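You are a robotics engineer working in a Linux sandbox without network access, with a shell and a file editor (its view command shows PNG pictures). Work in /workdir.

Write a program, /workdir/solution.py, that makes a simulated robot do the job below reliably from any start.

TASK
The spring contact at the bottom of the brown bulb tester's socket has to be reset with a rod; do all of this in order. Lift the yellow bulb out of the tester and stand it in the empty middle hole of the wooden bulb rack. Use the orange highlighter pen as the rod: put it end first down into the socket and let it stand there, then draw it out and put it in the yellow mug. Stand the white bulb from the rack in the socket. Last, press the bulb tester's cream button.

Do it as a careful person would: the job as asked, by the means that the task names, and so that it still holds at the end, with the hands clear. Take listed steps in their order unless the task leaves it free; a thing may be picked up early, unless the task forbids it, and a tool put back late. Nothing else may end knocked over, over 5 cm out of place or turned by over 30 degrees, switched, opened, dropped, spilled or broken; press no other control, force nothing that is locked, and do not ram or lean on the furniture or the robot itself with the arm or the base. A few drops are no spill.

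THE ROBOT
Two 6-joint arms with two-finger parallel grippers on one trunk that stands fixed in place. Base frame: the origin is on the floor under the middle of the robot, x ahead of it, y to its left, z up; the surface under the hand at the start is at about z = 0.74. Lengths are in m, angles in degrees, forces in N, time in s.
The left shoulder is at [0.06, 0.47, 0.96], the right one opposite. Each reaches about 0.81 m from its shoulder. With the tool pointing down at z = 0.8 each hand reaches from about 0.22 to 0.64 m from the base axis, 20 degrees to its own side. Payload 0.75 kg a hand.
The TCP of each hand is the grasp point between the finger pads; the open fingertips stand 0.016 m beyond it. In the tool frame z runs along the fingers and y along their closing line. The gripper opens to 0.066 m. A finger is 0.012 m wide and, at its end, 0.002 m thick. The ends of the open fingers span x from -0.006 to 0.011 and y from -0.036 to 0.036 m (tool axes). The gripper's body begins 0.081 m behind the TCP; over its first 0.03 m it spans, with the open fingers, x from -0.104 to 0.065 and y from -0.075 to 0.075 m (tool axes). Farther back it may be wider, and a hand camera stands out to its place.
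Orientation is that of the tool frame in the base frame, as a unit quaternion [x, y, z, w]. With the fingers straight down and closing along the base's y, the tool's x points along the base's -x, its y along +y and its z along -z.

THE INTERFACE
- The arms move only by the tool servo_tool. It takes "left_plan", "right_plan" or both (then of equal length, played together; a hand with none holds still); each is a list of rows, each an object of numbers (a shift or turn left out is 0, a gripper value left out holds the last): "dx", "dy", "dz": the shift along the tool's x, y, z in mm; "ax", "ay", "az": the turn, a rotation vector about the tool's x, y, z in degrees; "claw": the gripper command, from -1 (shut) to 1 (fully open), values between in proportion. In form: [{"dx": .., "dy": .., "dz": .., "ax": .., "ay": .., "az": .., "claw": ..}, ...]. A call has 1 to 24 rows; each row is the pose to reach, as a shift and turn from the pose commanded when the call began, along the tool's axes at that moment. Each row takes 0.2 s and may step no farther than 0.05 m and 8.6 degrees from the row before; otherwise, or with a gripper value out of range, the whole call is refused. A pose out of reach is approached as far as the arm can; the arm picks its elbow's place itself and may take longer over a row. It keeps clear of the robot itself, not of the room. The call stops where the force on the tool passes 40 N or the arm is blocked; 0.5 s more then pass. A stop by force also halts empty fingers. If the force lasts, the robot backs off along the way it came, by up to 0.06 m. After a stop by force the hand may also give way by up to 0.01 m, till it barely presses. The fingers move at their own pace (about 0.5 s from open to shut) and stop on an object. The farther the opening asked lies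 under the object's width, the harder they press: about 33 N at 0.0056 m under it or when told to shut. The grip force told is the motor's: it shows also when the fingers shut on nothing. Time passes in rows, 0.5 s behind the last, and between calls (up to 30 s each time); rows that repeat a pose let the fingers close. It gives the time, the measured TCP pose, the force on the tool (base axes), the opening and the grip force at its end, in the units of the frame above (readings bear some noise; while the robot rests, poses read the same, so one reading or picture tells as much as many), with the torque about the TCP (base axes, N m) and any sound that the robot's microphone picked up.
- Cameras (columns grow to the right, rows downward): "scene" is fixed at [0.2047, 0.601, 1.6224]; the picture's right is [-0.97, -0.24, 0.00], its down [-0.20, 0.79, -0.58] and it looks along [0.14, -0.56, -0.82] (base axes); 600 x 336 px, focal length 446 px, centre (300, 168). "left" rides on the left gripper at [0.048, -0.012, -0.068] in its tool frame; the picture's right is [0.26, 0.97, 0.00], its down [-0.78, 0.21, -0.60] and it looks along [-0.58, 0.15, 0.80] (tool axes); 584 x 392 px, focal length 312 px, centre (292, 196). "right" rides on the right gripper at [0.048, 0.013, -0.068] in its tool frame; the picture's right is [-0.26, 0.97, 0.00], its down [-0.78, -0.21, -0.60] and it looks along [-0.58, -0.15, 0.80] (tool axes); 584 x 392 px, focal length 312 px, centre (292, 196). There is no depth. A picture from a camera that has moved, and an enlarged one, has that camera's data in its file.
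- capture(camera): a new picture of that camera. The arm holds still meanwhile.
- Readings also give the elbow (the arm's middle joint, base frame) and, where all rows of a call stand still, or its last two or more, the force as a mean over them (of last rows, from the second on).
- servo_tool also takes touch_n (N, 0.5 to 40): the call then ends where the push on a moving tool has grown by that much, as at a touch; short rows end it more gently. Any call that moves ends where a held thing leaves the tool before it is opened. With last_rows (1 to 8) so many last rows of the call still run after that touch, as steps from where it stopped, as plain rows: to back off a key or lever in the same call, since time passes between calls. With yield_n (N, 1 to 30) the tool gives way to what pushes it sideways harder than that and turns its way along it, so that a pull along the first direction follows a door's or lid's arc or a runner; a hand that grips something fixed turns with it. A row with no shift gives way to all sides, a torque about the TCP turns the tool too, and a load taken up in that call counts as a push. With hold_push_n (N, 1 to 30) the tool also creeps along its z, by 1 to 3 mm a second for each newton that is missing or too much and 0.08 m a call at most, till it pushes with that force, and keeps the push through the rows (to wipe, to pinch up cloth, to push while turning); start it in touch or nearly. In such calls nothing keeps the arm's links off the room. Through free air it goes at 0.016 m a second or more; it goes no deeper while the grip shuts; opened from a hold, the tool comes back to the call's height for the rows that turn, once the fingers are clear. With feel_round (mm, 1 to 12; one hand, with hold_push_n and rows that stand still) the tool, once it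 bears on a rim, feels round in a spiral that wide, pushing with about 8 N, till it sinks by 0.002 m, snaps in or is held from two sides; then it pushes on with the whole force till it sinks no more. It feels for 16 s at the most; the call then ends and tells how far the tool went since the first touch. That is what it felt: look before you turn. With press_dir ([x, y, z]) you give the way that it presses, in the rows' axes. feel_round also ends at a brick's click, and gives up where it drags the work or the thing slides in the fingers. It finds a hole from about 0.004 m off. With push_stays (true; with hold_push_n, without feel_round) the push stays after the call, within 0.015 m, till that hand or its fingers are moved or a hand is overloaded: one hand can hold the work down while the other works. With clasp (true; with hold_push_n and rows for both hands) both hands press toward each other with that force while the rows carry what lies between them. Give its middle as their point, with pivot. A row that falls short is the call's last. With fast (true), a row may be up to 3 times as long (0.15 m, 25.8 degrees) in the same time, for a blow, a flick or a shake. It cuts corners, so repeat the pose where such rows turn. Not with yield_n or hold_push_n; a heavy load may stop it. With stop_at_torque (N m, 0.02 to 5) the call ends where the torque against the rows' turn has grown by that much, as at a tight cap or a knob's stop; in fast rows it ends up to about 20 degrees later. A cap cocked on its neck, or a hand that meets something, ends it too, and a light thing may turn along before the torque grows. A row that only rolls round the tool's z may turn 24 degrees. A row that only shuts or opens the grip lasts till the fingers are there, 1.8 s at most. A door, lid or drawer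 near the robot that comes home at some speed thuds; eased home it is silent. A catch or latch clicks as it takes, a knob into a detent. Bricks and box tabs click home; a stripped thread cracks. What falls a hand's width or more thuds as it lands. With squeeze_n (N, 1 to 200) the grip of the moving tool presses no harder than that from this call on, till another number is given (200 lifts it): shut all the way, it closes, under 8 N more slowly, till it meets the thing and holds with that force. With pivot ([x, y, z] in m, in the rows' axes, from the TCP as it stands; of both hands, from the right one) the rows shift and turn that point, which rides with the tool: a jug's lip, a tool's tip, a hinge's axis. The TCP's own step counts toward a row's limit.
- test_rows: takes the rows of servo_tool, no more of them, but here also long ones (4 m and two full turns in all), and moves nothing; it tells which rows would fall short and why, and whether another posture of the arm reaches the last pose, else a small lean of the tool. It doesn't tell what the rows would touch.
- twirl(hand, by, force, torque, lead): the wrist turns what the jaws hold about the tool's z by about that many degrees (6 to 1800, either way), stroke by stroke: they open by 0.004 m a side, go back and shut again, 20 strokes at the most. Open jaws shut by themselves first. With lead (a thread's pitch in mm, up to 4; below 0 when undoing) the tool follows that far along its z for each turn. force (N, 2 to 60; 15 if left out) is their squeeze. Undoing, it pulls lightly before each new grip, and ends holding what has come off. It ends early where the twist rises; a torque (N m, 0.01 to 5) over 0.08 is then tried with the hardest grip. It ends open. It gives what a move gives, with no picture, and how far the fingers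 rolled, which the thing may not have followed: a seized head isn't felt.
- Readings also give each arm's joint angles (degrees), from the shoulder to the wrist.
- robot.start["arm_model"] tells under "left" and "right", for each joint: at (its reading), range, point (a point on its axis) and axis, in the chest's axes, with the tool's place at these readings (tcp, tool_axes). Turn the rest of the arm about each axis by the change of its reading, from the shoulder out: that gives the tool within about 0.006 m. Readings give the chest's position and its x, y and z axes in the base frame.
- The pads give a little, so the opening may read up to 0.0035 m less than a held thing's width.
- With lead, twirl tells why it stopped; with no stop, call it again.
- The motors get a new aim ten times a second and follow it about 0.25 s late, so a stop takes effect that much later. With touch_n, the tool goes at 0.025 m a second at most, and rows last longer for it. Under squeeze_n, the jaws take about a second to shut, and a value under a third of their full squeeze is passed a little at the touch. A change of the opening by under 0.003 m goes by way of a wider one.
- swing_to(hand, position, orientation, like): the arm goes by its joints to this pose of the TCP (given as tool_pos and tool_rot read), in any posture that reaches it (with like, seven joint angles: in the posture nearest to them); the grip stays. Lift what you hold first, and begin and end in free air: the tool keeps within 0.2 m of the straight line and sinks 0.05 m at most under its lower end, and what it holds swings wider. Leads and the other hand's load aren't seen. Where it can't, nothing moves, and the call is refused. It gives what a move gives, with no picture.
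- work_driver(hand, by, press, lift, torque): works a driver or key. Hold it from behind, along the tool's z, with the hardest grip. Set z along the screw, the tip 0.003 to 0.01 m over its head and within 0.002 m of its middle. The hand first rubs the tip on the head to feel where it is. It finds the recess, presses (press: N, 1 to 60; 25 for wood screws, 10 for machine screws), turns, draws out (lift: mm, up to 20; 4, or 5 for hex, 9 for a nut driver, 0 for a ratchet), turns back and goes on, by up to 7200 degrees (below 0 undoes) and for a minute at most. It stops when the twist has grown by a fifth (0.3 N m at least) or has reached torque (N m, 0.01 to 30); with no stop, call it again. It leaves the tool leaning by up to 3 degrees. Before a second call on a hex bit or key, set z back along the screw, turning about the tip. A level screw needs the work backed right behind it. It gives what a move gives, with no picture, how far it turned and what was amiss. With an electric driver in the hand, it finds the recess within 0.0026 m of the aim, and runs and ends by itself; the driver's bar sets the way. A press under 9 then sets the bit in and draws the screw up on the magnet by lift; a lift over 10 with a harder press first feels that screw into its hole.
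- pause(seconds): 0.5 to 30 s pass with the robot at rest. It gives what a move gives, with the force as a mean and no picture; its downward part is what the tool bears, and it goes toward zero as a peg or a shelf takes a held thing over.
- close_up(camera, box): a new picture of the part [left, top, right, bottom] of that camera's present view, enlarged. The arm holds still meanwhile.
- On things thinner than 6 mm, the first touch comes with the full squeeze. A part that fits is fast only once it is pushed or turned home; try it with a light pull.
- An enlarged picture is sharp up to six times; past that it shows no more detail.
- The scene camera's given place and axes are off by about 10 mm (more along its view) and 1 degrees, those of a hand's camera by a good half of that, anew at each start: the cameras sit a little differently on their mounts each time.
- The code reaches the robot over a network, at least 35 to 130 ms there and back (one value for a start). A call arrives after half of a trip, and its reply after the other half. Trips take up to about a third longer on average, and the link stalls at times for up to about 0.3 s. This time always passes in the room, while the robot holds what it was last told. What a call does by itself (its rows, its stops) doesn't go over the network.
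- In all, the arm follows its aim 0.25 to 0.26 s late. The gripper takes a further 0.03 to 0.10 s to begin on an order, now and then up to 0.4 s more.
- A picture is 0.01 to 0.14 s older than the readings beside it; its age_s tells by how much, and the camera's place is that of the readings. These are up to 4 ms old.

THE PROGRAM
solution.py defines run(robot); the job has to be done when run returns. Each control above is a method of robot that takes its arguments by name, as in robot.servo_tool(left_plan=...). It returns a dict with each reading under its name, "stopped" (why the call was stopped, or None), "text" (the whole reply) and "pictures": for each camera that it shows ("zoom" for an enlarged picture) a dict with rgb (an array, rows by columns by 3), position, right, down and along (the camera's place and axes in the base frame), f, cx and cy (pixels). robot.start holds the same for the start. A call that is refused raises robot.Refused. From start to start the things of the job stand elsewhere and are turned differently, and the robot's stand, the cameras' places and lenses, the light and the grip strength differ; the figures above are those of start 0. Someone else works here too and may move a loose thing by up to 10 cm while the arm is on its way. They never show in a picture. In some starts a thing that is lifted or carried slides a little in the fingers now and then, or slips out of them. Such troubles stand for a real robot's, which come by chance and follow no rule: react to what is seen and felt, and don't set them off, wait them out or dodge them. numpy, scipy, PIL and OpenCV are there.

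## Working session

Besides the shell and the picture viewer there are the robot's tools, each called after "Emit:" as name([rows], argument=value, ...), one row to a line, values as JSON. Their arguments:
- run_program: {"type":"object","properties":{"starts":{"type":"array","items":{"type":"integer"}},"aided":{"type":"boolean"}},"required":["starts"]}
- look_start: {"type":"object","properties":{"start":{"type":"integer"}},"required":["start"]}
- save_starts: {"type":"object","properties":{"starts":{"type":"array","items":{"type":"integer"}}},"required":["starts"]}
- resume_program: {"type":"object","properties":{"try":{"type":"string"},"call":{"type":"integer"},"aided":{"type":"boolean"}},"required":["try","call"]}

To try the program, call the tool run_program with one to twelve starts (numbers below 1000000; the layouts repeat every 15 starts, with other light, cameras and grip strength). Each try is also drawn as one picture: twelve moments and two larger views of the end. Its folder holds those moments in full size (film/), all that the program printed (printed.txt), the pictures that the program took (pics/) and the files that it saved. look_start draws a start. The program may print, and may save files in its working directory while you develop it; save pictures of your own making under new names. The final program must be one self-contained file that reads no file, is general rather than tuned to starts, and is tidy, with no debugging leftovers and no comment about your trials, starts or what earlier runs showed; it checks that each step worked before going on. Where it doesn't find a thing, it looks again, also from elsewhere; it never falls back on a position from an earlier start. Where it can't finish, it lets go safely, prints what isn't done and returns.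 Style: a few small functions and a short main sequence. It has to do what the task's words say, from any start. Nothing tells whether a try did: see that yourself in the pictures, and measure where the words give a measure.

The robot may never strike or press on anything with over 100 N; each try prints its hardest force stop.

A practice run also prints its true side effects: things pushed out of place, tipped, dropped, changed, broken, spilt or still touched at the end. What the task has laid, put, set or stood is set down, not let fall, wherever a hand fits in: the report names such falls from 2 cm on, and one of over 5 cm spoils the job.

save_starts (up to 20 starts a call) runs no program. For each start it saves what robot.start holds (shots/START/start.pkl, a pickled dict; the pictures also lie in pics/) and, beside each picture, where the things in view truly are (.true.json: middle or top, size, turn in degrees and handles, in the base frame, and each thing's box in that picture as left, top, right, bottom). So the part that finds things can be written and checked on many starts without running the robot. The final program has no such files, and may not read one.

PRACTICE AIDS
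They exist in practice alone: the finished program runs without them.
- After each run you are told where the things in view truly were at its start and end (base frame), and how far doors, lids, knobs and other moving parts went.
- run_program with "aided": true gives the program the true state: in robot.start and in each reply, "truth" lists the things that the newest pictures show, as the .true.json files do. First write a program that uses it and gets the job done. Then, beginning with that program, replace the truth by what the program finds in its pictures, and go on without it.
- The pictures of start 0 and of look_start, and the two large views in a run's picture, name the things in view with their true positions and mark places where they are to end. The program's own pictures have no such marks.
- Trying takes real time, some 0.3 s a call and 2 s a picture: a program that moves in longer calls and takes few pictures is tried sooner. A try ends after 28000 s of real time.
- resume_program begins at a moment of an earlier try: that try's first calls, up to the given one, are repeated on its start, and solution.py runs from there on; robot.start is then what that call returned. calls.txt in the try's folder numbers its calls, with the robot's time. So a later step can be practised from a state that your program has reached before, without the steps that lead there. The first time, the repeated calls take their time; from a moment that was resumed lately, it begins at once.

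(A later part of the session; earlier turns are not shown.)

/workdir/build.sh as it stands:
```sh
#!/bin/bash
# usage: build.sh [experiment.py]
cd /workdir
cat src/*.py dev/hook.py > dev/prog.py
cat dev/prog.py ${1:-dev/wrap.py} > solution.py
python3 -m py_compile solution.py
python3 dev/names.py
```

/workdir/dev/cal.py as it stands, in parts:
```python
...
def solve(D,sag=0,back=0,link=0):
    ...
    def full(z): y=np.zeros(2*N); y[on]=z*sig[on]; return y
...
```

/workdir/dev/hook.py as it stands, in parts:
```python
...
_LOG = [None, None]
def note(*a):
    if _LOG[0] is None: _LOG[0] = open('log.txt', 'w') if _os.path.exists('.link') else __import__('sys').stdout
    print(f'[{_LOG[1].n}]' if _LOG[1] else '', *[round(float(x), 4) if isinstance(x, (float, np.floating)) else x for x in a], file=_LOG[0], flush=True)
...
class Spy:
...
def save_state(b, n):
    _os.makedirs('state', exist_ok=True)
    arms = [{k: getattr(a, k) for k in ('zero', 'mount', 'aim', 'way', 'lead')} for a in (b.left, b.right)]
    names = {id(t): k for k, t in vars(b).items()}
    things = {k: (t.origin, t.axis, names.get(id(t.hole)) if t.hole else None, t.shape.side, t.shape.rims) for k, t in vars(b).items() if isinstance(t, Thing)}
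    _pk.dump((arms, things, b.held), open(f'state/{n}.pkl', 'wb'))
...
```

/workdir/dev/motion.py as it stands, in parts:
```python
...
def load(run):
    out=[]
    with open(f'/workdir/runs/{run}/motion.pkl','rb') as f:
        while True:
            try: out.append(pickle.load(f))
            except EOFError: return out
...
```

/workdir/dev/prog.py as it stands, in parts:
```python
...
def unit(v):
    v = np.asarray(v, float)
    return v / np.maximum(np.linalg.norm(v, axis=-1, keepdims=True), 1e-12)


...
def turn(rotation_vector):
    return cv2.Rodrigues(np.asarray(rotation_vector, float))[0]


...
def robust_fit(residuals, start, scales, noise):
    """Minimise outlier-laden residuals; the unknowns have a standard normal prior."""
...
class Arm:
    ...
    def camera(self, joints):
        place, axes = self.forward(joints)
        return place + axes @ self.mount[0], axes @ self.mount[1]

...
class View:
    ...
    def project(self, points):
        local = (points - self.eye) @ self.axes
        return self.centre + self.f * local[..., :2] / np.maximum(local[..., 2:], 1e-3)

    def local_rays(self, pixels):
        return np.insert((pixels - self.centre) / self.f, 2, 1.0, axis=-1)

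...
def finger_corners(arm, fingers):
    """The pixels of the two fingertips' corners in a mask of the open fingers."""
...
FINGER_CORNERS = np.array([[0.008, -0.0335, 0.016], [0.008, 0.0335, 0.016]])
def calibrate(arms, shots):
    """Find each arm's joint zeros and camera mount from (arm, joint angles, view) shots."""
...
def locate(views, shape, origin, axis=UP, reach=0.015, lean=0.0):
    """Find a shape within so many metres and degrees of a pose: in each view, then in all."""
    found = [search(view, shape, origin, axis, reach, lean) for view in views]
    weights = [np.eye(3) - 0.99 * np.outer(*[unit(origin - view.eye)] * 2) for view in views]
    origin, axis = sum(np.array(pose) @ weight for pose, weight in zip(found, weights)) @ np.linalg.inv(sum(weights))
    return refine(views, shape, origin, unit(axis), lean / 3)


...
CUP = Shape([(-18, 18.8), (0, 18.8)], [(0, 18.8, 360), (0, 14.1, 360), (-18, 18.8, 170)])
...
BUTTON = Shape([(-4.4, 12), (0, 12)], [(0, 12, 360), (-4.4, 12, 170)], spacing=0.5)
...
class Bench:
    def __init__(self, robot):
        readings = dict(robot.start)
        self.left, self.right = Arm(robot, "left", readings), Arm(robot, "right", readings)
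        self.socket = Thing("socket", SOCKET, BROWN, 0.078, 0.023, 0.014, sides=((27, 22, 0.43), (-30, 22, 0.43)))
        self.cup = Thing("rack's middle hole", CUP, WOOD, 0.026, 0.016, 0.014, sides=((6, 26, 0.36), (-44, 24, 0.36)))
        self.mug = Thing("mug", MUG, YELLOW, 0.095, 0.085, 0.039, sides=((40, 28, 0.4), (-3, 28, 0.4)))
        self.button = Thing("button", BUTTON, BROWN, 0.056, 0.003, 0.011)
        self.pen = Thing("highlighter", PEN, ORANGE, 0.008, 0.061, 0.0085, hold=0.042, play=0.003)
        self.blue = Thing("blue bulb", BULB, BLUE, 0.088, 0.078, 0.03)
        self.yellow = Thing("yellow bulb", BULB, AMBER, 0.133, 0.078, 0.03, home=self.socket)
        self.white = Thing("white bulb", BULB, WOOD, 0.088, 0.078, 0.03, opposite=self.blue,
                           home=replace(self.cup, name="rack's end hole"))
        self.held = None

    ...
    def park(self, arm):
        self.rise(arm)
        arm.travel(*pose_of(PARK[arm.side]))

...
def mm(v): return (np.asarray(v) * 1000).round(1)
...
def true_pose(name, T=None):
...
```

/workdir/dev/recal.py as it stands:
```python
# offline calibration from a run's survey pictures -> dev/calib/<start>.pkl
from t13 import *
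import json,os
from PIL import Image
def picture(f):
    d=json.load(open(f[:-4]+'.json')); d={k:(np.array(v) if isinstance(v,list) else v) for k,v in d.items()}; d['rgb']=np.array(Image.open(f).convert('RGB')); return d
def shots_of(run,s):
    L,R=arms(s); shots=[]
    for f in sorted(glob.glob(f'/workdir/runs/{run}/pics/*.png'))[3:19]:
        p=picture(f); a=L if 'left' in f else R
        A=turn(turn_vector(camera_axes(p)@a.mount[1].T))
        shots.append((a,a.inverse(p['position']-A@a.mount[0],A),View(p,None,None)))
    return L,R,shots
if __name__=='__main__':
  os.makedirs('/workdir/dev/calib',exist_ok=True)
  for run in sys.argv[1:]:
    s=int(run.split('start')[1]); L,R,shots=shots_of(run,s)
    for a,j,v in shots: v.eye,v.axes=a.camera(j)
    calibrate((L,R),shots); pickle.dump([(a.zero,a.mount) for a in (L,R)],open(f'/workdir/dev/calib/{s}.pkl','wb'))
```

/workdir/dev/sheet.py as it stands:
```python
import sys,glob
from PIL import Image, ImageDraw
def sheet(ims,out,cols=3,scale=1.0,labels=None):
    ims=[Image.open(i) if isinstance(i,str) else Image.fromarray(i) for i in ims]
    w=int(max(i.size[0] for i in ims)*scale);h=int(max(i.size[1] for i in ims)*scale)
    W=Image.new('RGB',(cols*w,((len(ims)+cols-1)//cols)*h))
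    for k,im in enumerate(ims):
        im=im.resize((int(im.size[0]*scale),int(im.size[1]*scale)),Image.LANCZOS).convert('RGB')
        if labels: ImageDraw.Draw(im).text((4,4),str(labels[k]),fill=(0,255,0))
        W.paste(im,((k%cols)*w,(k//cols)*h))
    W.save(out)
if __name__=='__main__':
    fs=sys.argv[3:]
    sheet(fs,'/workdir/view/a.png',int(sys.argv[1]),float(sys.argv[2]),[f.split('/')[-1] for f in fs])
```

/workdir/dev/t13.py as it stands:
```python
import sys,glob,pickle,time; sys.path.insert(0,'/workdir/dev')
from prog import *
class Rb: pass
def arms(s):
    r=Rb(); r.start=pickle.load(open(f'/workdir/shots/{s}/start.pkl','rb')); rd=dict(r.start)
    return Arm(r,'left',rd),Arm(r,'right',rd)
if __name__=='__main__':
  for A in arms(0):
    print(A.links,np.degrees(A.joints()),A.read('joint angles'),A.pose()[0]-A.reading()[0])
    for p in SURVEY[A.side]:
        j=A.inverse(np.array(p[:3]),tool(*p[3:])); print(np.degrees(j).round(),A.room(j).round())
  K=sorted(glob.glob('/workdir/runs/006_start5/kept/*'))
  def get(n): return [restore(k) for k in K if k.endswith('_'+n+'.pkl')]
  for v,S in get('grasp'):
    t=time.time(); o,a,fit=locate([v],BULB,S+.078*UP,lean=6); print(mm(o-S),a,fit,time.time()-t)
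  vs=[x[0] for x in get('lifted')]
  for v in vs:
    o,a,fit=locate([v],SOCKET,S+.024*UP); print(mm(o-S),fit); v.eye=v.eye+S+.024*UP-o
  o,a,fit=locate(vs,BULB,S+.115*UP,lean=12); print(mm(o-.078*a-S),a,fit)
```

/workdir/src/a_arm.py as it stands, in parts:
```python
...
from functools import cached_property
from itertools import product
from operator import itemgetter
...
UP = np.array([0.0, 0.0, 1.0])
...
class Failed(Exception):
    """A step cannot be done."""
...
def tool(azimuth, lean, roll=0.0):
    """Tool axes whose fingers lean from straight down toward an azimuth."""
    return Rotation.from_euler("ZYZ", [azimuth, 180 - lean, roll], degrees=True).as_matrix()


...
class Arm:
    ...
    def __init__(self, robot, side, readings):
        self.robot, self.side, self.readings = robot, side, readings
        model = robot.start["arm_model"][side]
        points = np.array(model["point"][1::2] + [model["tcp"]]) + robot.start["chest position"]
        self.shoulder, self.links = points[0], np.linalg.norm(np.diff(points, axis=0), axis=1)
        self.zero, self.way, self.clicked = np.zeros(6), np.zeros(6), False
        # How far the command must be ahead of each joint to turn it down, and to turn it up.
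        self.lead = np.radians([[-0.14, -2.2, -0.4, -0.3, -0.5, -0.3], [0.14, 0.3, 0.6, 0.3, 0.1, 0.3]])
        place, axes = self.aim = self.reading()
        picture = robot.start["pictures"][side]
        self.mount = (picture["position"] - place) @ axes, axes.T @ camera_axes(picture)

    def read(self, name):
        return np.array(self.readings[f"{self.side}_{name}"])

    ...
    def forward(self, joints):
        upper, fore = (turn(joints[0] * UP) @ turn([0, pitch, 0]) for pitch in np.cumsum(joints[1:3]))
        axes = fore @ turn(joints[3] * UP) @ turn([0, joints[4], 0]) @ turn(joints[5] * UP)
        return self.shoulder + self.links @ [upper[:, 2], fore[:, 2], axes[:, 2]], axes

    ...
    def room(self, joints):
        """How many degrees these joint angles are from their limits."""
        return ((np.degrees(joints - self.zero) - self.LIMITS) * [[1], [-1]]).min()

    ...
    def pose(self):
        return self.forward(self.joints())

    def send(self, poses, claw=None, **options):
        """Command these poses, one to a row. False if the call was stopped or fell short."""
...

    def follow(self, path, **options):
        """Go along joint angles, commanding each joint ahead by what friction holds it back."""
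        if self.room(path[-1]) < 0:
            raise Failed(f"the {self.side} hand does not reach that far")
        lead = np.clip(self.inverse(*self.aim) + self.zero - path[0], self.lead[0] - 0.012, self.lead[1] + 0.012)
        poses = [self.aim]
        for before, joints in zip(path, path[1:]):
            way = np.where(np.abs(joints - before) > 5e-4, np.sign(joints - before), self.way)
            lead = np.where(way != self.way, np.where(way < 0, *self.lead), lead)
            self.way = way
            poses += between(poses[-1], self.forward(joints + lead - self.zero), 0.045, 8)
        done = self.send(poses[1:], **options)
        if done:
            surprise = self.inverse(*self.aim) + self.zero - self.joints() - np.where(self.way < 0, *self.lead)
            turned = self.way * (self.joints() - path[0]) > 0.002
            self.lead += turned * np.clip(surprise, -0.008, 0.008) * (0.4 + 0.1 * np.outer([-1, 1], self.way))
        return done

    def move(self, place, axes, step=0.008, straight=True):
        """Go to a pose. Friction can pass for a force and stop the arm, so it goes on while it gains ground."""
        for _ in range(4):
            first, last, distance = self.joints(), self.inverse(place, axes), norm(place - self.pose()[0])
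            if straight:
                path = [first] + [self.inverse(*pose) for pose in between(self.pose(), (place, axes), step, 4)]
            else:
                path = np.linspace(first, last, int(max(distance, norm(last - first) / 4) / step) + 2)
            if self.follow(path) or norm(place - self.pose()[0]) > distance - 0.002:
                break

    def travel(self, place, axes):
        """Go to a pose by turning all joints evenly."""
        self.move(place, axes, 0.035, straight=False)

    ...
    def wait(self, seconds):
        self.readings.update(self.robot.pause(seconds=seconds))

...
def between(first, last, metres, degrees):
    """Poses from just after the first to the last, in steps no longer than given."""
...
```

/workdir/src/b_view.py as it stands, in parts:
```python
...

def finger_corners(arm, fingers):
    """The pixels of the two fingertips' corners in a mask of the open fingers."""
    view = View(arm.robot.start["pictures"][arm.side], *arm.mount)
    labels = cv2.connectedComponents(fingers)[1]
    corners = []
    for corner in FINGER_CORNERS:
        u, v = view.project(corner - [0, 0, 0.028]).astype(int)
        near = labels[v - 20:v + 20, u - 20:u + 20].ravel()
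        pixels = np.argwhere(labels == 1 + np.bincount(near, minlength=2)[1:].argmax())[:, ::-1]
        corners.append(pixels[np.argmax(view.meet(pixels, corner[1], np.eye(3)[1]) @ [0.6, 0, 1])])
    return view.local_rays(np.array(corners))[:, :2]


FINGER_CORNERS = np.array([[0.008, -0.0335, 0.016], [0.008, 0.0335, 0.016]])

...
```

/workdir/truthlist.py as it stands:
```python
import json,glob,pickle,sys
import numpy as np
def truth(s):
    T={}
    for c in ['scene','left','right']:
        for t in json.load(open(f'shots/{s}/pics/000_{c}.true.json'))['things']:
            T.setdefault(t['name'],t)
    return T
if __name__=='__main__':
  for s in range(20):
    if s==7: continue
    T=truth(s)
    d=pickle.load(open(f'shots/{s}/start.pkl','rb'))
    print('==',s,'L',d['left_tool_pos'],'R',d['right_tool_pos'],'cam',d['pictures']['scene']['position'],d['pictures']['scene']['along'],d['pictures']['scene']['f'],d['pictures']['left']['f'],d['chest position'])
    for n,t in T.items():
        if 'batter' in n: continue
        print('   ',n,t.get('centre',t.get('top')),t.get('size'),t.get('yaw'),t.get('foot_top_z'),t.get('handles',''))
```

```bash
cd /workdir/dev && sed -i 's/\[3:19\]/[3:20]/' recal.py && cat > t30.py <<'E'
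from recal import *
import prog
for run in sys.argv[1:]:
    s=int(run.split('start')[1]); L,R,shots=shots_of(run,s)
    for a,j,v in shots: v.eye,v.axes=a.camera(j)
    fm=prog.feature_matches; K={}
    def f(*a): K['m']=fm(*a); return K['m']
    prog.feature_matches=f
    calibrate((L,R),shots); prog.feature_matches=fm
    first,second,ra,rb=K['m']
    eyes, axes = (np.array(k) for k in zip(*[(view.eye, view.axes) for _, _, view in shots]))
    a, b = np.einsum("nij,nj->ni", axes[first], ra), np.einsum("nij,nj->ni", axes[second], rb)
    na, nb = (np.cross(eyes[first] - eyes[second], ray) for ray in (a, b))
    off = (na * b).sum(1) / np.sqrt((na ** 2 + nb ** 2).sum(1))*shots[0][2].f
    for nm,m in (('RR',second<9),('LL',first>=9),('RL',(first<9)&(second>=9))):
        print(nm,m.sum(),' '.join(f"{i}-{j}:{((first==i)&(second==j)).sum()}/{np.median(off[(first==i)&(second==j)]):.1f}" for i,j in sorted(set(zip(first[m],second[m])))))
E
python3 t30.py 013_start14 013_start3 013_start8 | sed -E 's/ +/ /g; s/([0-9]\.[0-9])[0-9]+/\1/g'; python3 sheet.py 5 0.55 $(ls ../runs/013_start14/pics/*.png | sed -n 4,20p)
```

```text
 calibration 948 0.5 [-0.9 0.1 0.3 -0.1 -1.3 0.2 0.4 -0.7] [-0.6 0.0 -0.0 5.3 1.8 2.5] [-0.0 -0.2 0.2 -0.8 2.6 -1.4] [ 1.9 -3.8 -1.6] [1.2 0.4 3.6]
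RR 501 0-1:28/-0.1 0-2:37/-0.1 0-3:21/-0.5 0-4:14/-123.0 0-6:18/-0.1 0-7:18/2.9 0-8:12/-0.0 1-2:20/-0.2 1-3:27/-0.6 1-6:20/0.1 1-7:13/-0.3 1-8:12/14.2 2-3:19/0.1 2-4:29/-0.1 2-5:48/0.1 2-7:30/-0.0 2-8:17/-0.1 3-6:29/0.1 3-7:12/-0.6 4-5:30/-0.3 5-7:18/0.1 5-8:17/0.1 6-8:12/-0.1
LL 243 9-10:29/-0.0 9-15:12/-0.7 9-16:17/-0.4 10-11:12/0.1 10-12:18/0.3 10-13:20/-0.0 10-16:21/-0.1 11-13:13/0.1 11-14:13/0.4 11-15:34/-0.3 13-14:17/-0.0 13-16:17/0.1 14-15:20/-0.1
RL 204 0-10:17/60.8 0-12:12/-20.8 0-15:15/-0.3 1-10:16/-14.2 1-12:14/0.2 1-14:14/2.6 2-15:13/-1.5 3-14:18/0.2 4-10:17/0.5 5-10:18/159.1 6-12:12/-0.9 6-14:14/-1.7 7-10:24/84.9
 calibration 1237 0.2 [ 0.5 -0.5 0.2 -0.3 -0.2 -0.2 0.4 1. ] [ 1.2 0.0 -0.1 -1.7 0.9 -0.4] [ 1.4 0.2 -0.3 -2.3 -2.0 1.2 ] [-0.2 2.6 -0.3] [-5.2 3.2 5.1]
RR 507 0-1:34/-0.0 0-2:41/0.3 0-3:25/-0.3 0-6:25/0.0 0-7:12/0.5 0-8:18/0.1 1-2:16/0.1 1-3:19/-0.0 1-6:29/0.0 2-3:36/-0.0 2-4:22/-0.4 2-5:32/-0.0 2-7:31/-0.1 2-8:22/-0.1 3-5:16/0.1 3-6:41/0.0 4-5:24/-0.3 5-7:13/0.1 5-8:16/0.3 6-7:14/-67.7 7-8:21/0.3
LL 447 9-10:45/0.1 9-11:24/-0.0 9-15:13/0.3 9-16:27/0.2 10-11:16/0.1 10-12:19/-0.0 10-13:28/0.0 10-16:24/-0.1 11-13:16/0.1 11-14:16/-0.1 11-15:51/0.1 11-16:14/0.2 12-13:12/-0.1 12-15:12/-0.5 13-14:24/0.0 13-15:13/-0.3 13-16:17/0.1 14-15:42/-0.2 14-16:16/-0.2 15-16:18/0.1
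RL 283 0-14:18/-0.3 0-15:26/-0.4 1-10:13/0.1 1-11:15/-23.1 1-12:24/0.2 1-15:13/-15.3 1-16:12/-7.0 2-11:16/0.0 2-15:21/-0.4 3-11:14/0.1 3-12:17/-0.1 3-14:22/-0.1 3-15:16/-0.2 4-15:14/-27.8 6-12:27/0.2 6-14:15/0.0
 calibration 1103 0.3 [-0.3 -2.1 1. -0.1 -0. -0.7 0. 0.6] [-0.0 0.1 -0.2 1.6 -0.0 -4.4] [ 0.6 -0.0 0.1 -1.5 -2.6 0.9] [-0.6 3.3 3.9] [-3.2 -2.3 8.9]
RR 459 0-1:32/0.2 0-2:33/-0.0 0-3:25/-0.4 0-6:17/0.3 1-2:28/0.2 1-3:17/-0.7 1-4:15/-97.8 1-6:25/0.1 1-8:14/1.1 2-3:27/-0.1 2-4:18/0.0 2-5:35/0.2 2-7:18/-0.1 2-8:12/0.1 3-4:14/-0.2 3-5:15/0.0 3-6:25/0.2 4-5:24/-0.2 5-7:20/0.2 5-8:13/0.6 6-7:12/0.7 6-8:20/6.8
LL 467 9-10:47/0.2 9-11:26/-0.1 9-15:12/0.0 9-16:22/-0.1 10-11:13/0.1 10-12:25/-0.2 10-13:17/-0.0 10-16:30/-0.1 11-12:14/-0.6 11-13:18/0.6 11-14:19/0.5 11-15:55/-0.1 11-16:21/0.1 12-13:15/0.1 12-14:19/-0.2 13-14:21/-0.2 13-15:16/-0.1 13-16:12/-0.2 14-15:30/0.3 14-16:17/-0.0 15-16:18/-0.1
RL 177 0-15:13/-0.4 1-9:15/15.5 1-11:15/-12.9 1-12:14/0.3 1-13:13/1.0 3-10:12/68.9 3-14:14/0.4 4-11:13/-12.7 6-9:20/-40.6 6-11:23/-51.2 6-12:13/-0.4 6-14:12/-0.5
```

View /workdir/view/a.png

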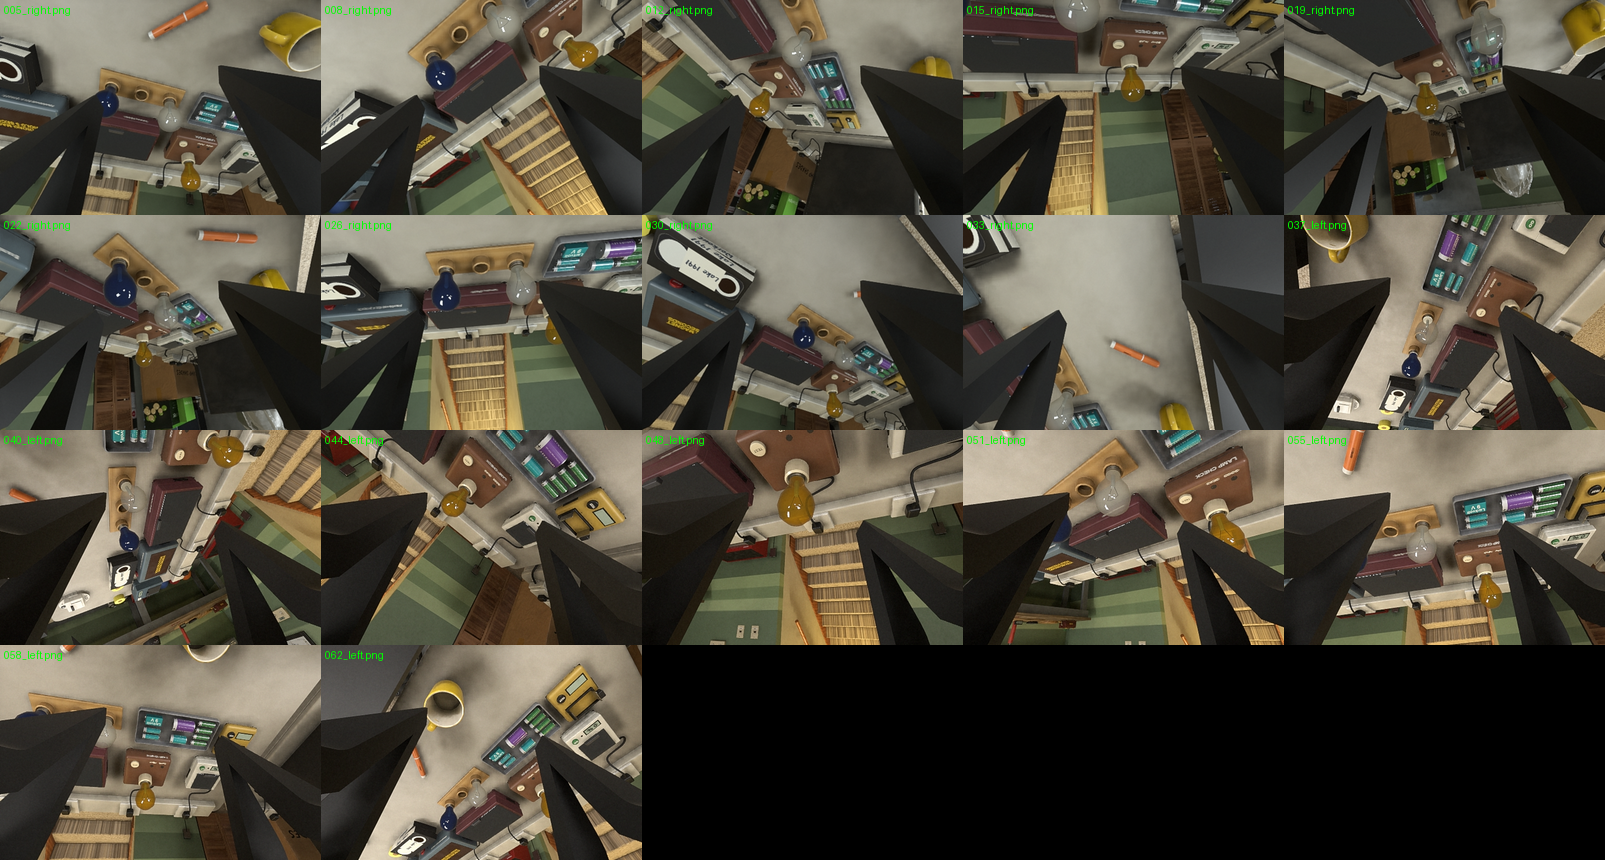

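```bash
cd /workdir && ./lg 013_start14 0 2000 "TEXT|spot (socket|rack|mug)" | grep -n -A32 "GRIP white" | head -60; ls runs/013_start14/shown | grep white | tr '\n' ' '
```

```text
118:[331] GRIP white bulb 3.593 (48, 0) -0.0 [-37. 57. 66. -62. 33. 88.] [-24. 62. 46. -29. 28. 38.]
119-[332] width 0.066
120-[337] spot white bulb 1 [2.1 -34.1 21.8] 2.5 0.26
121-[340] spot white bulb 1 [0.3 -5.9 0.7] 0.5 0.24
122-[341] take miss [0.2 2.2 -1.1] [-17.1 15.4 3.6]
123-[342] width 0.048
124-[343] width 0.065
125-[351] spot white bulb 2 [0. 0. 1.5] 1.3 0.35
126-[351] watch [1.4 1.1 -14.5] 1.301 true None [5.3 -2.8 -5.3]
127-[351] RESTS white bulb rack's end hole True
128:[351] GRIP white bulb 3.587 (48, 0) 0.020 [-37. 56. 67. -61. 33. 88.] [-24. 62. 46. -29. 28. 38.]
129-[358] spot white bulb 1 [2.8 -38.6 22.4] 2.8 0.21
130-[367] spot white bulb 2 [-1.3 -0.9 2.] 0.7 0.46
131-[367] watch [-0.4 -0.5 -14.] 0.711 true None [3.2 -1.7 -5.1]
132-[367] RESTS white bulb rack's end hole True
133:[367] GRIP white bulb 3.587 (48, 0) 0.012 [-37. 56. 67. -62. 33. 88.] [-24. 62. 46. -29. 28. 38.]
134-[374] spot white bulb 1 [3.7 -34.1 19.3] 2.8 0.29
135-[377] spot white bulb 1 [-1.6 -14.8 0.3] 5.7 0.26
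136-[378] take miss [1.3 -0.5 -0.2] [-16.6 16.2 5.4]
137-[379] width 0.055
138-[380] MOVED bulb rack [0.499, -0.051, 0.753] [0.495, -0.051, 0.753] -90.0 -90.0
139-[380] carry [-2.7 0.9 -8.1]
140-[386] spot white bulb 2 [-2. -28.3 -18.] 1.1 0.36
141-[386] watch [-0.5 -77.4 7.6] 3.191 true None [8.6 -6.2 -5.4]
142-[391] carry [3.2 -3. 7.3]
143-[397] spot white bulb 2 [10. -22. -25.] 1.1 0.51
144-[397] watch [13.8 -26.4 10.3] 2.221 true ([-185, -126, -69], 0) [-11.8 7. 0.3]
145-[398] carry [-0.9 -0.2 -2.6]
146-[399] carry [-0.2 0. 1.]
147-[405] spot white bulb 2 [2.5 -0.3 6.1] 0.6 0.52
148-[405] watch [3.1 -0. 13.1] 0.192 true ([-185, -126, -69], 0) [2.2 -1.8 -5.7]
149-[406] carry [-0.9 1.2 -0.9]
150-[407] carry [-0.9 -0. -2.7]
151-[408] carry [-0.1 -0.6 0.1]
152-[414] spot white bulb 2 [0.8 -0.9 5.2] 0.8 0.54
153-[414] watch [0.4 -2.6 11.3] 0.431 true ([-185, -126, -69], 0) [5.9 -4.6 -5.6]
154-[415] carry [0.6 -1.3 2.]
155-[416] carry [-1.1 2.7 -4.4]
156-[417] carry [-1.9 -1.7 -3.4]
157-[423] spot white bulb 2 [-0.6 -0.5 2.7] 0.4 0.53
158-[423] watch [-2. -2.3 5.3] 0.521 true ([-185, -126, -69], 0) [16.2 -9.2 -4.]
159-[424] carry [1.6 -2.7 3.6]
160-[425] carry [-0.6 0.3 -2.1]
161-[431] spot white bulb 2 [-0.7 0.7 -3.9] 0.7 0.52
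162-[431] watch [-0.9 1.8 -0.] 0.552 true ([-185, -126, -69], 0) [1.9 -0.3 2.8]
163-[432] carry [0.2 0.2 0.8]
164-[438] spot white bulb 2 [1. -0.3 4.5] 0.3 0.51
165-[438] watch [1.5 -0.2 11.3] 0.096 true ([-185, -126, -69], 0) [2.5 -2.7 -5.3]
066_find_white_5.png 337_white0.png 340_white0.png 351_white0.png 351_white1.png 358_white0.png 367_white0.png 367_white1.png 374_white0.png 377_white0.png 386_white0.png 386_white1.png 397_white0.png 397_white1.png 405_white0.png 405_white1.png 414_white0.png 414_white1.png 423_white0.png 423_white1.png 431_white0.png 431_white1.png 438_white0.png 438_white1.png 447_white0.png 447_white1.png 456_white0.png 456_white1.png 465_white0.png 465_white1.png 473_white0.png 473_white1.png 482_white0.png 482_white1.png 
```

```bash
cd /workdir && python3 dev/sheet.py 3 0.9 runs/013_start14/shown/{085_yellow0,337_white0,340_white0}.png runs/013_start3/shown/{238_white0,241_white0,193_highlighter0}.png
```

```text
(no output)
```

View /workdir/view/a.png

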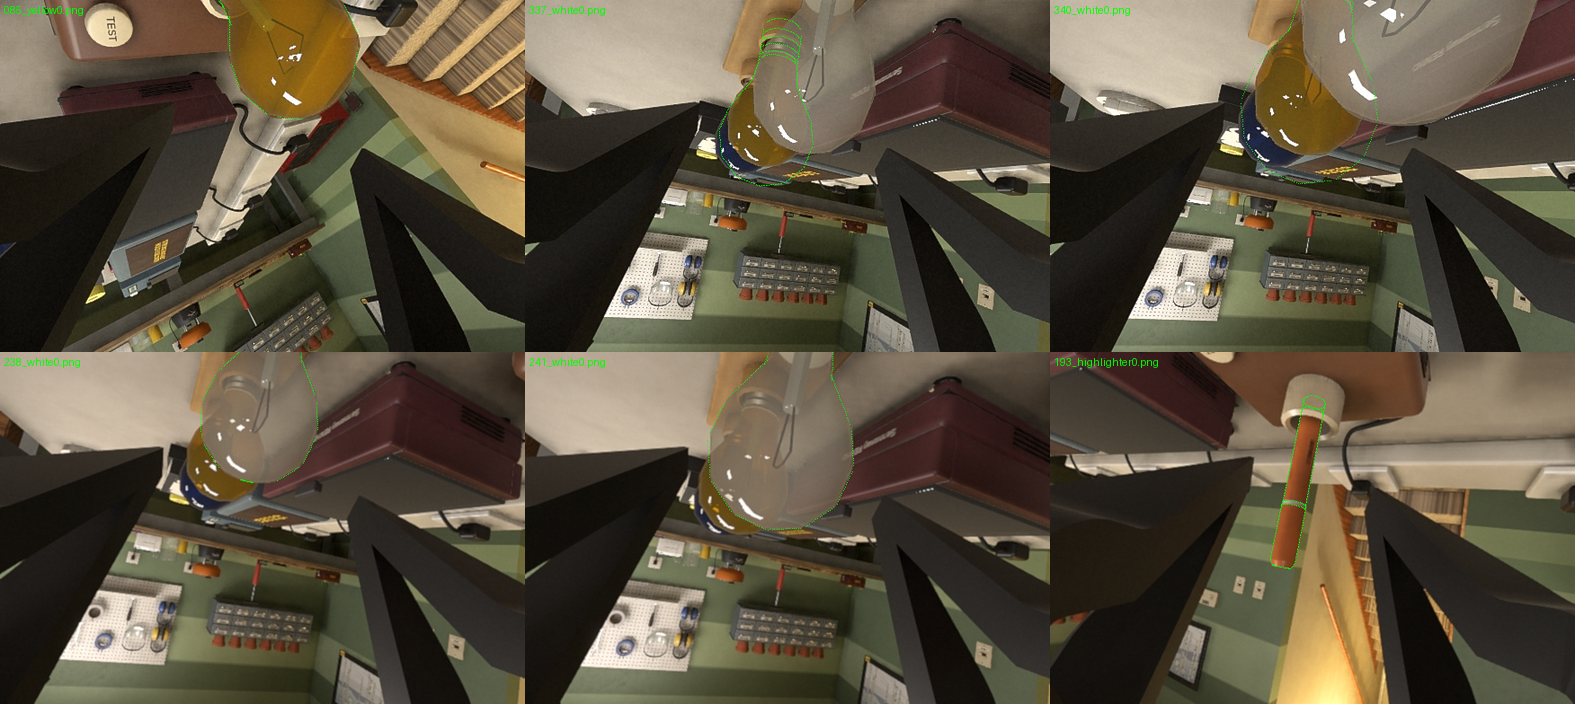

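```bash
cd /workdir/dev && cat > t31.py <<'E'
from recal import *
import prog
sys.path.insert(0,'/workdir'); os.chdir('/workdir')
from truthlist import truth
P=dict(n=1000,ratio=.75,tri=.08,s1=.015,noise=2.0)
def feature_matches(views, masks):
    sift, matcher, features, looks = cv2.SIFT_create(int(P['n']), contrastThreshold=0.02), cv2.BFMatcher(), [], []
    for number, (view, mask) in enumerate(zip(views, masks)):
        keys, look = sift.detectAndCompute(cv2.cvtColor(view.rgb, cv2.COLOR_RGB2GRAY), mask)
        looks.append((len(features), np.sqrt(look / look.sum(1, keepdims=True))))
        features += [(number, ray) for ray in unit(view.local_rays(cv2.KeyPoint_convert(keys) - 0.25))]
    pairs = [(i + best.queryIdx, j + best.trainIdx) for (i, a), (j, b) in combinations(looks, 2)
             for best, second in matcher.knnMatch(a, b, k=2) if best.distance < P['ratio'] * second.distance]
    return *map(np.array, zip(*features)), np.array(pairs).T
from itertools import combinations
def calibrate(arms, shots):
    fingers = {}
    for arm in arms:
        grey = np.sort([v.rgb.mean(2) for a, _, v in shots if a is arm], axis=0)[-2:].mean(0)
        fingers[arm] = cv2.threshold(grey.astype(np.uint8), 0, 1, cv2.THRESH_BINARY_INV + cv2.THRESH_OTSU)[1]
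    masks = [1 - cv2.dilate(fingers[arm], np.ones((9, 9))) for arm, _, _ in shots]
    picture, rays, pairs = feature_matches([view for _, _, view in shots], masks)
    order = np.argsort(pairs.ravel()); twice = np.diff(pairs.ravel()[order]) == 0
    corners = np.vstack([finger_corners(arm, fingers[arm]) for arm in arms])
    spread = np.repeat([P['s1'], 0.04, 0.005, 0.008], 3)
    given, f = [arm.mount for arm in arms], shots[0][2].f
    def residuals(x):
        for arm, (place, axes), change in zip(arms, given, x.reshape(2, -1) * spread):
            arm.zero, arm.mount = change[:6], (place + change[6:9], turn(change[9:]) @ axes)
        eyes, axes = map(np.array, zip(*[arm.camera(joints + arm.zero) for arm, joints, _ in shots]))
        a, b = np.einsum("nij,nj->ni", axes[picture], rays)[pairs]
        base = np.subtract(*eyes[picture][pairs])
        normal_a, normal_b = np.cross(base, a), np.cross(base, b)
        off_line = (normal_a * b).sum(1) / np.sqrt((normal_a ** 2 + normal_b ** 2).sum(1))
        nearness = np.ravel([(np.cross(a, b) * n).sum(1) / (n * n).sum(1) for n in (normal_b, normal_a)])
        tips = np.vstack([(FINGER_CORNERS - arm.mount[0]) @ arm.mount[1] for arm in arms])
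        return f * np.r_[off_line, P['tri'] * np.diff(nearness[order])[twice], (tips[:, :2] / tips[:, 2:] - corners).ravel() / 3]
    noise = np.r_[np.full(len(pairs.T) + twice.sum(), P['noise']), np.full(corners.size, 0.5)]
    r = residuals(robust_fit(residuals, np.zeros(24), (20, 8, 3, 1.5, 1, 1), noise)); n=len(pairs.T)
    return n,(abs(r[:n])<1).sum(),(abs(r[n:])<1).sum(),abs(r[-8:]*3).max().round(1)
def err(arm,shots,T):
    out=[]
    for name,shape in (('button',BUTTON),("rack's middle hole",CUP)):
        o=true_pose(name,T)[0]; A=np.zeros((3,3)); B=np.zeros(3); rays=[]
        key=(run,name,arm.side)
        if key not in C:
            C[key]=[]
            for k,(a,j,v) in enumerate(shots):
                if a is not arm: continue
                v.eye,v.axes=a.camera(j+a.zero); p=v.project(o)
                if (p<10).any() or (p>v.size-10).any(): continue
                q,_,fit=locate([v],shape,o,reach=.025)
                if fit>(.6 if name=='button' else .45): C[key].append((k,v.project(q)))
        for k,p in C[key]:
            a,j,v=shots[k]; e,ax=a.camera(j+a.zero); d=unit(ax@v.local_rays(p)); M=np.eye(3)-np.outer(d,d); A+=M; B+=M@e
        out.append(np.linalg.solve(A,B)-o if len(C[key])>1 else np.full(3,np.nan))
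    return np.array(out)
C=pickle.load(open('dev/ctl.pkl','rb')) if os.path.exists('dev/ctl.pkl') else {}
if __name__=='__main__':
  P.update(eval('dict(%s)'%sys.argv[1]))
  for run in sys.argv[2:] or '013_start14 013_start3 013_start8 013_start1 012_start10 012_start13'.split():
    s=int(run.split('start')[1]); L,R,shots=shots_of(run,s); T={**truth(0),**truth(s)}; t=time.time()
    for a,j,v in shots: v.eye,v.axes=a.camera(j)
    r=(prog.calibrate if P.get('old') else calibrate)((L,R),shots); t=time.time()-t
    eL,eR=err(L,shots,T),err(R,shots,T)
    print(s,np.array(r),round(t),'z',np.degrees([L.zero[:3],R.zero[:3]]).round(1).ravel(),'R',mm(eR[0]),'L-R',mm(eL-eR).ravel())
  pickle.dump(C,open('dev/ctl.pkl','wb'))
E
python3 t31.py "" | sed -E 's/ +/ /g'; python3 t31.py "old=1" | grep -v calib | sed -E 's/ +/ /g'
```

```text
14 [3853. 1763. 1079. 4.3] 1 z [-2.2 0.1 -0. 0.1 -0.1 0.1] R [-7.1 -2.8 0.8] L-R [ 1.2 1.1 -1.3 1.2 -1.1 -0.7]
3 [5015. 2504. 1722. 4.4] 2 z [ 1.4 -0. 0. 1.6 0.4 -0.6] R [1.8 6.6 0.3] L-R [-0.4 0.5 -0.2 1.6 0.1 -1.4]
8 [3553. 1874. 1173. 5.1] 1 z [-0.3 0.3 -0.3 0.9 -0.1 0.3] R [3. 2.4 0.3] L-R [-0.1 0.6 -0. nan nan nan]
1 [4637. 2352. 1592. 3.4] 2 z [ 0.2 0.2 -0.2 -0.4 0.1 -0.4] R [6. 4.5 1.1] L-R [-0.4 0.2 -0. -0.9 2. 1.8]
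10 [4271. 2093. 1292. 1.2] 1 z [-1.5 0.1 0.1 -1.8 -0.2 0.2] R [ 7.9 -4. -1.4] L-R [-0.3 -0. 0.3 0.2 -1.8 -0.4]
13 [4092. 1948. 1236. 0.8] 1 z [ 0.2 0.4 -0.4 -0.9 -0.1 0.3] R [-1. 0.7 -2. ] L-R [-0.7 -0.1 0.4 1.1 0.8 -0.8]
14 0.5082627648805881 3 z [-0.7 0. -0.1 -0.1 -0.2 0.2] R [-3.9 -3. 1.2] L-R [ 5.3 16.8 0.4 10.6 12. 1.8]
3 0.28188349425075315 3 z [ 1.2 0.1 -0.1 1.5 0.3 -0.4] R [1.7 5.2 0.5] L-R [-1.1 0.8 0.2 1.1 0.5 -1.4]
8 0.35050696712970436 2 z [-0.1 0.1 -0.2 0.7 -0. 0.2] R [5.8 1.5 0.7] L-R [-1.4 3.8 -0.1 nan nan nan]
1 0.360005547949331 3 z [ 0.2 0.1 -0.1 -0.3 0. -0.3] R [5.5 5.4 1.2] L-R [ 0.2 -0.3 -0.5 -0. 1.6 1. ]
10 0.35675987221841826 3 z [-0.3 0.2 0. -0.9 -0.5 -0.1] R [-2.2 5.5 5.5] L-R [17.6 1.4 -7. 18.1 -1.8 -6.3]
13 0.39596984486004544 3 z [ 0.2 0.2 -0.1 -0.8 -0. 0.1] R [-2.1 2.2 -0.9] L-R [-0.2 -0.7 -0.2 1.6 0.2 -1.7]
```

```bash
cd /workdir/dev && sed -i "s/np.full(corners.size, 0.5)/np.full(corners.size, P.get('cn',.5))/; s/'R',mm(eR\[0\])/'m',mm(L.mount[0]-arms(s)[0].mount[0]),'R',mm(eR[0])/" t31.py && for p in "cn=.15" "noise=5,cn=.4" "noise=8,cn=.4,n=600"; do python3 t31.py "$p" | sed -E 's/ +/ /g'; done
```

```text
14 [3853. 1752. 1058. 0.4] 1 z [-2.3 0.2 -0.3 0.1 -0.2 0.2] m [ 2. -4.1 -1.9] R [-8.1 -3.2 2.6] L-R [ 0.8 0.9 -0.8 0.9 -1.5 0.2]
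3 [5015. 2511. 1694. 0.3] 2 z [ 1.4 -0. -0. 1.6 0.4 -0.6] m [-0.2 2.8 -0.2] R [1.3 6.5 1. ] L-R [-0.3 0.5 -0.4 1.5 0.1 -1.5]
8 [3553. 1858. 1152. 0.3] 1 z [-0.3 0.3 -0.5 1. -0.2 0.3] m [-0. 3.6 3.7] R [2.3 2.9 1.4] L-R [ 0.3 0.6 -0.3 nan nan nan]
1 [4637. 2345. 1581. 0.2] 2 z [ 0.2 0.1 -0.2 -0.3 0.1 -0.4] m [-6.6 4.3 5.2] R [5.8 4.6 0.7] L-R [-0.3 0.1 -0.2 -0.9 2.1 1.6]
10 [4271. 2095. 1291. 0.1] 2 z [-1.4 0.1 0.1 -1.8 -0.2 0.2] m [ 3.8 -0.4 5.3] R [ 7.7 -3.9 -1.2] L-R [-0.2 -0. 0.3 0.2 -1.8 -0.4]
13 [4092. 1947. 1234. 0.1] 2 z [ 0.2 0.4 -0.3 -0.9 -0.1 0.3] m [-3.6 -1.5 1.5] R [-0.7 0.8 -2.7] L-R [-0.9 -0.2 0.5 1. 1. -0.8]
14 [3853. 1742. 1048. 0.5] 1 z [-2. 0.1 -0.1 0.1 -0.1 0.1] m [ 2. -3.9 -1.9] R [-6.7 -2.2 1.3] L-R [ 1.1 1.4 -0.8 1.2 -0.8 0.7]
3 [5015. 2505. 1687. 0.5] 2 z [ 1.3 0. -0.1 1.5 0.3 -0.5] m [-0.2 2.7 -0.2] R [1.1 5.7 1.1] L-R [-0.4 0.6 -0.3 1.5 0.2 -1.6]
8 [3553. 1863. 1148. 0.7] 1 z [-0.1 0.2 -0.3 0.9 -0.1 0.2] m [-0.2 3.4 3.6] R [3.4 3.4 0.5] L-R [ 0.6 1. -0.6 nan nan nan]
1 [4637. 2341. 1580. 0.7] 2 z [ 0.2 0.1 -0.2 -0.3 0. -0.3] m [-6.6 4.2 5.1] R [5.6 4.7 0.8] L-R [-0.3 0.2 -0.2 -0.9 2.2 1.7]
10 [4271. 2088. 1295. 0.2] 2 z [-1.4 -0. 0.1 -1.7 -0.2 0.1] m [ 3.9 -0.4 5.2] R [ 7.1 -3. -0. ] L-R [ 0. 0. 0.3 0.4 -1.8 0. ]
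13 [4092. 1945. 1229. 0.4] 2 z [ 0.2 0.3 -0.2 -0.8 -0. 0.2] m [-3.6 -1.5 1.5] R [-1.5 1.3 -1.7] L-R [-0.8 -0.2 0.3 1. 1. -1. ]
14 [3008. 1100. 687. 0.2] 1 z [-0.8 0.1 0.1 0.2 -0.1 0.1] m [ 2.1 -3.6 -2.1] R [-4.5 1.1 -0.5] L-R [ 4.6 5.2 -1.4 5.2 4.3 5.5]
3 [3498. 1814. 1326. 0.5] 1 z [ 1. 0.1 -0.2 1.4 0.2 -0.2] m [-0.1 2.6 -0.1] R [0.6 3. 1.2] L-R [-0.9 0.7 -0.2 1. 0.1 -2.4]
8 [2890. 1517. 990. 0.6] 1 z [-0. 0.2 -0.1 0.8 0.1 0.2] m [-0.2 3.4 3.5] R [ 5.1 3.2 -1. ] L-R [ 0.6 1.6 -0.9 nan nan nan]
1 [3410. 1689. 1183. 0.7] 1 z [ 0.2 0.1 -0.1 -0.3 -0. -0.3] m [-6.6 4.1 5.1] R [5.4 5.3 0.7] L-R [-0.5 0. 0.1 -1. 2.4 1.9]
10 [3078. 1292. 936. 0.2] 1 z [-0.9 -0.1 -0.1 -1.3 -0.2 -0.1] m [ 4.1 -0.3 5.3] R [4.2 2.3 2.2] L-R [ 1.1 0.5 0.5 2.4 -0.3 1.6]
13 [3126. 1462. 993. 0.3] 1 z [ 0.2 0.2 -0. -0.7 -0. 0.1] m [-3.6 -1.5 1.6] R [-2.5 2.1 -1.2] L-R [-0.7 -0.4 0.2 1. 1. -1.3]
```

```bash
cd /workdir && cp -r src old/src_0330 && python3 - <<'E'
import re
p='src/b_view.py'; s=open(p).read()
a=s.index('def feature_matches'); b=s.index('def finger_corners')
s=s[:a]+'''def feature_matches(views, masks):
    """The picture number and camera ray of each feature, and the pairs of features that look alike."""
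    sift, matcher, features, looks = cv2.SIFT_create(1500, contrastThreshold=0.02), cv2.BFMatcher(), [], []
    for number, (view, mask) in enumerate(zip(views, masks)):
        keys, look = sift.detectAndCompute(cv2.cvtColor(view.rgb, cv2.COLOR_RGB2GRAY), mask)
        looks.append((len(features), np.sqrt(look / look.sum(1, keepdims=True))))
        features += [(number, ray) for ray in unit(view.local_rays(cv2.KeyPoint_convert(keys) - 0.25))]
    pairs = [(i + best.queryIdx, j + best.trainIdx) for (i, a), (j, b) in combinations(looks, 2)
             for best, second in matcher.knnMatch(a, b, k=2) if best.distance < 0.75 * second.distance]
    return *map(np.array, zip(*features)), np.transpose(pairs)


FINGER_CORNERS = np.array([[0.008, -0.0335, 0.016], [0.008, 0.0335, 0.016]])


'''+s[b:s.index('FINGER_CORNERS = np')]+'''def calibrate(arms, shots):
    """Find each arm's joint zeros and camera mount from (arm, joint angles, view) shots.

    The rays to a feature must meet, at one distance for all pairs, and the fingertips lie where they are seen.
    """
    fingers = {}
    for arm in arms:
        grey = np.sort([v.rgb.mean(2) for a, _, v in shots if a is arm], axis=0)[-2:].mean(0)
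        fingers[arm] = cv2.threshold(grey.astype(np.uint8), 0, 1, cv2.THRESH_BINARY_INV + cv2.THRESH_OTSU)[1]
    masks = [1 - cv2.dilate(fingers[arm], np.ones((9, 9))) for arm, _, _ in shots]
    picture, rays, pairs = feature_matches([view for _, _, view in shots], masks)
    order = np.argsort(pairs.ravel())
    shared = np.diff(pairs.ravel()[order]) == 0
    corners = np.vstack([finger_corners(arm, fingers[arm]) for arm in arms])
    given, leeway = [arm.mount for arm in arms], np.repeat([0.015, 0.04, 0.005, 0.008], 3)

    def residuals(x):
        for arm, (place, axes), change in zip(arms, given, x.reshape(2, -1) * leeway):
            arm.zero, arm.mount = change[:6], (place + change[6:9], turn(change[9:]) @ axes)
        eyes, axes = map(np.array, zip(*[arm.camera(joints + arm.zero) for arm, joints, _ in shots]))
        a, b = np.einsum("nij,nj->ni", axes[picture], rays)[pairs]
        normals = np.cross(np.subtract(*eyes[picture][pairs]), [b, a])
        off_line = (normals[0] * a).sum(1) / np.sqrt((normals ** 2).sum((0, 2)))
        nearness = ((normals * np.cross(a, b)).sum(2) / (normals ** 2).sum(2)).ravel()
        tips = np.vstack([(FINGER_CORNERS - arm.mount[0]) @ arm.mount[1] for arm in arms])
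        off_tips = (tips[:, :2] / tips[:, 2:] - corners).ravel()
        return shots[0][2].f * np.r_[off_line, 0.08 * np.diff(nearness[order])[shared], off_tips / 3]

    noise = np.repeat([3, 0.25], [pairs.shape[1] + shared.sum(), corners.size])
    left_over = residuals(robust_fit(residuals, np.zeros(24), (20, 10, 6, 4, 3, 2, 1.5, 1, 1), noise))
    note('calibration', pairs.shape[1], (np.abs(left_over) < 1).sum(), np.abs(left_over[-8:] * 3).max(), *[np.degrees(a.zero).round(1) for a in arms], *[mm(a.mount[0] - g[0]) for a, g in zip(arms, given)])
    return np.mean(np.abs(left_over) < 1) > 0.15


'''
open(p,'w').write(s)
p='src/a_arm.py'; s=open(p).read()
s=s.replace("from itertools import product","from itertools import combinations, product")
s=s.replace('''        self.zero, self.way, self.clicked = np.zeros(6), np.zeros(6), False
        # How far the command must be ahead of each joint to turn it down, and to turn it up.
        self.lead = np.radians([[-0.14, -2.2, -0.4, -0.3, -0.5, -0.3], [0.14, 0.3, 0.6, 0.3, 0.1, 0.3]])
''','''        self.zero, self.clicked = np.zeros(6), False
        # How far the command must be off each joint to hold it, and how much farther to turn it.
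        self.sag = np.radians([0, -0.95, 0.1, 0, -0.2, 0])
        self.friction = np.radians([0.14, 1.25, 0.5, 0.3, 0.3, 0.3])
''')
a=s.index('    def follow'); b=s.index('    def move')
s=s[:a]+'''    def follow(self, path):
        """Go along joint angles, commanding ahead of the friction; then ease off, or the joints creep on."""
        if self.room(path[-1]) < 0:
            raise Failed(f"the {self.side} hand does not reach that far")
        ways = np.clip(np.diff(path, axis=0) * len(path) / 0.001, -1, 1)
        poses = [self.aim]
        for joints, way in zip([*path[1:], *[path[-1]] * 3], [*ways, ways[-1], ways[-1], 0]):
            poses += between(poses[-1], self.forward(joints + self.sag + way * self.friction - self.zero), 0.045, 8)
        done = self.send(poses[1:])
        if done:
            short = np.clip(path[-1] - self.joints(), -0.008, 0.008)
            self.sag += 0.4 * short * np.abs(ways[-1])
            self.friction += 0.1 * short * ways[-1]
            followed(self, path, ways[-1])
        return done

'''+s[b:]
open(p,'w').write(s)
p='dev/hook.py'; s=open(p).read()
s=s.replace("'way', 'lead'","'sag', 'friction'")
s+='''def followed(arm, path, way):
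    if _LOG[1] and arm.side == 'left':
        with open('follow.pkl', 'ab') as f: _pk.dump((_LOG[1].n, np.array(path), way, arm.joints(), arm.sag.copy(), arm.friction.copy()), f)
'''
open(p,'w').write(s)
E
cat > dev/e6.py <<'E'
def run(robot):
    robot = Spy(robot); b = Bench(robot); L, R = b.left, b.right
    b.park(R); g = np.random.default_rng(0)
    for P0, A in ((np.array([.68, .15, .97]), tool(-27, 48)), (np.array([.5, -.05, .95]), tool(-30, 44, 40))):
        L.travel(P0 + .06 * UP, A); L.move(P0, A, .012); note('arrive', mm(L.pose()[0] - P0))
        for k in range(30):
            d = g.normal(size=3) * (.0015 if k % 3 else .005); P = L.pose()[0] + d
            L.move(P, A, .004); e = L.pose()[0] - P
            if k % 5 == 0: L.wait(8)
            note(mm(d), mm(e), mm(L.pose()[0] - P - e) if k % 5 == 0 else '')
        note(np.degrees(L.sag).round(2), np.degrees(L.friction).round(2))
E
./build.sh dev/e6.py; cd dev; python3 t31.py "old=1" | grep -v calib | sed -E 's/ +/ /g'
```

```text
14 True 2 z [-2.2 0.2 -0.2 0.1 -0.2 0.2] m [ 2. -4.1 -1.9] R [-7.6 -3. 1.9] L-R [ 0.9 1.1 -0.9 1. -1.2 0.1]
3 True 2 z [ 1.3 0. -0.1 1.6 0.4 -0.6] m [-0.2 2.7 -0.2] R [1.4 6.2 0.7] L-R [-0.4 0.5 -0.4 1.5 0.1 -1.6]
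8 True 2 z [-0.2 0.4 -0.5 0.9 -0.1 0.3] m [-0.1 3.5 3.7] R [2.9 3.1 0.6] L-R [ 0.2 0.6 -0.3 nan nan nan]
1 True 2 z [ 0.2 0.1 -0.2 -0.3 0.1 -0.4] m [-6.6 4.3 5.1] R [5.7 4.8 0.7] L-R [-0.5 0. -0.2 -1. 2.1 1.7]
10 True 2 z [-1.4 0.1 0.1 -1.8 -0.2 0.2] m [ 3.8 -0.4 5.3] R [ 7.5 -3.7 -0.8] L-R [-0.1 0.1 0.2 0.4 -1.7 -0.3]
13 True 2 z [ 0.2 0.4 -0.3 -0.9 -0.1 0.3] m [-3.6 -1.5 1.5] R [-1.2 1. -1.8] L-R [-0.5 -0.2 0.1 1.3 0.9 -1.2]
```

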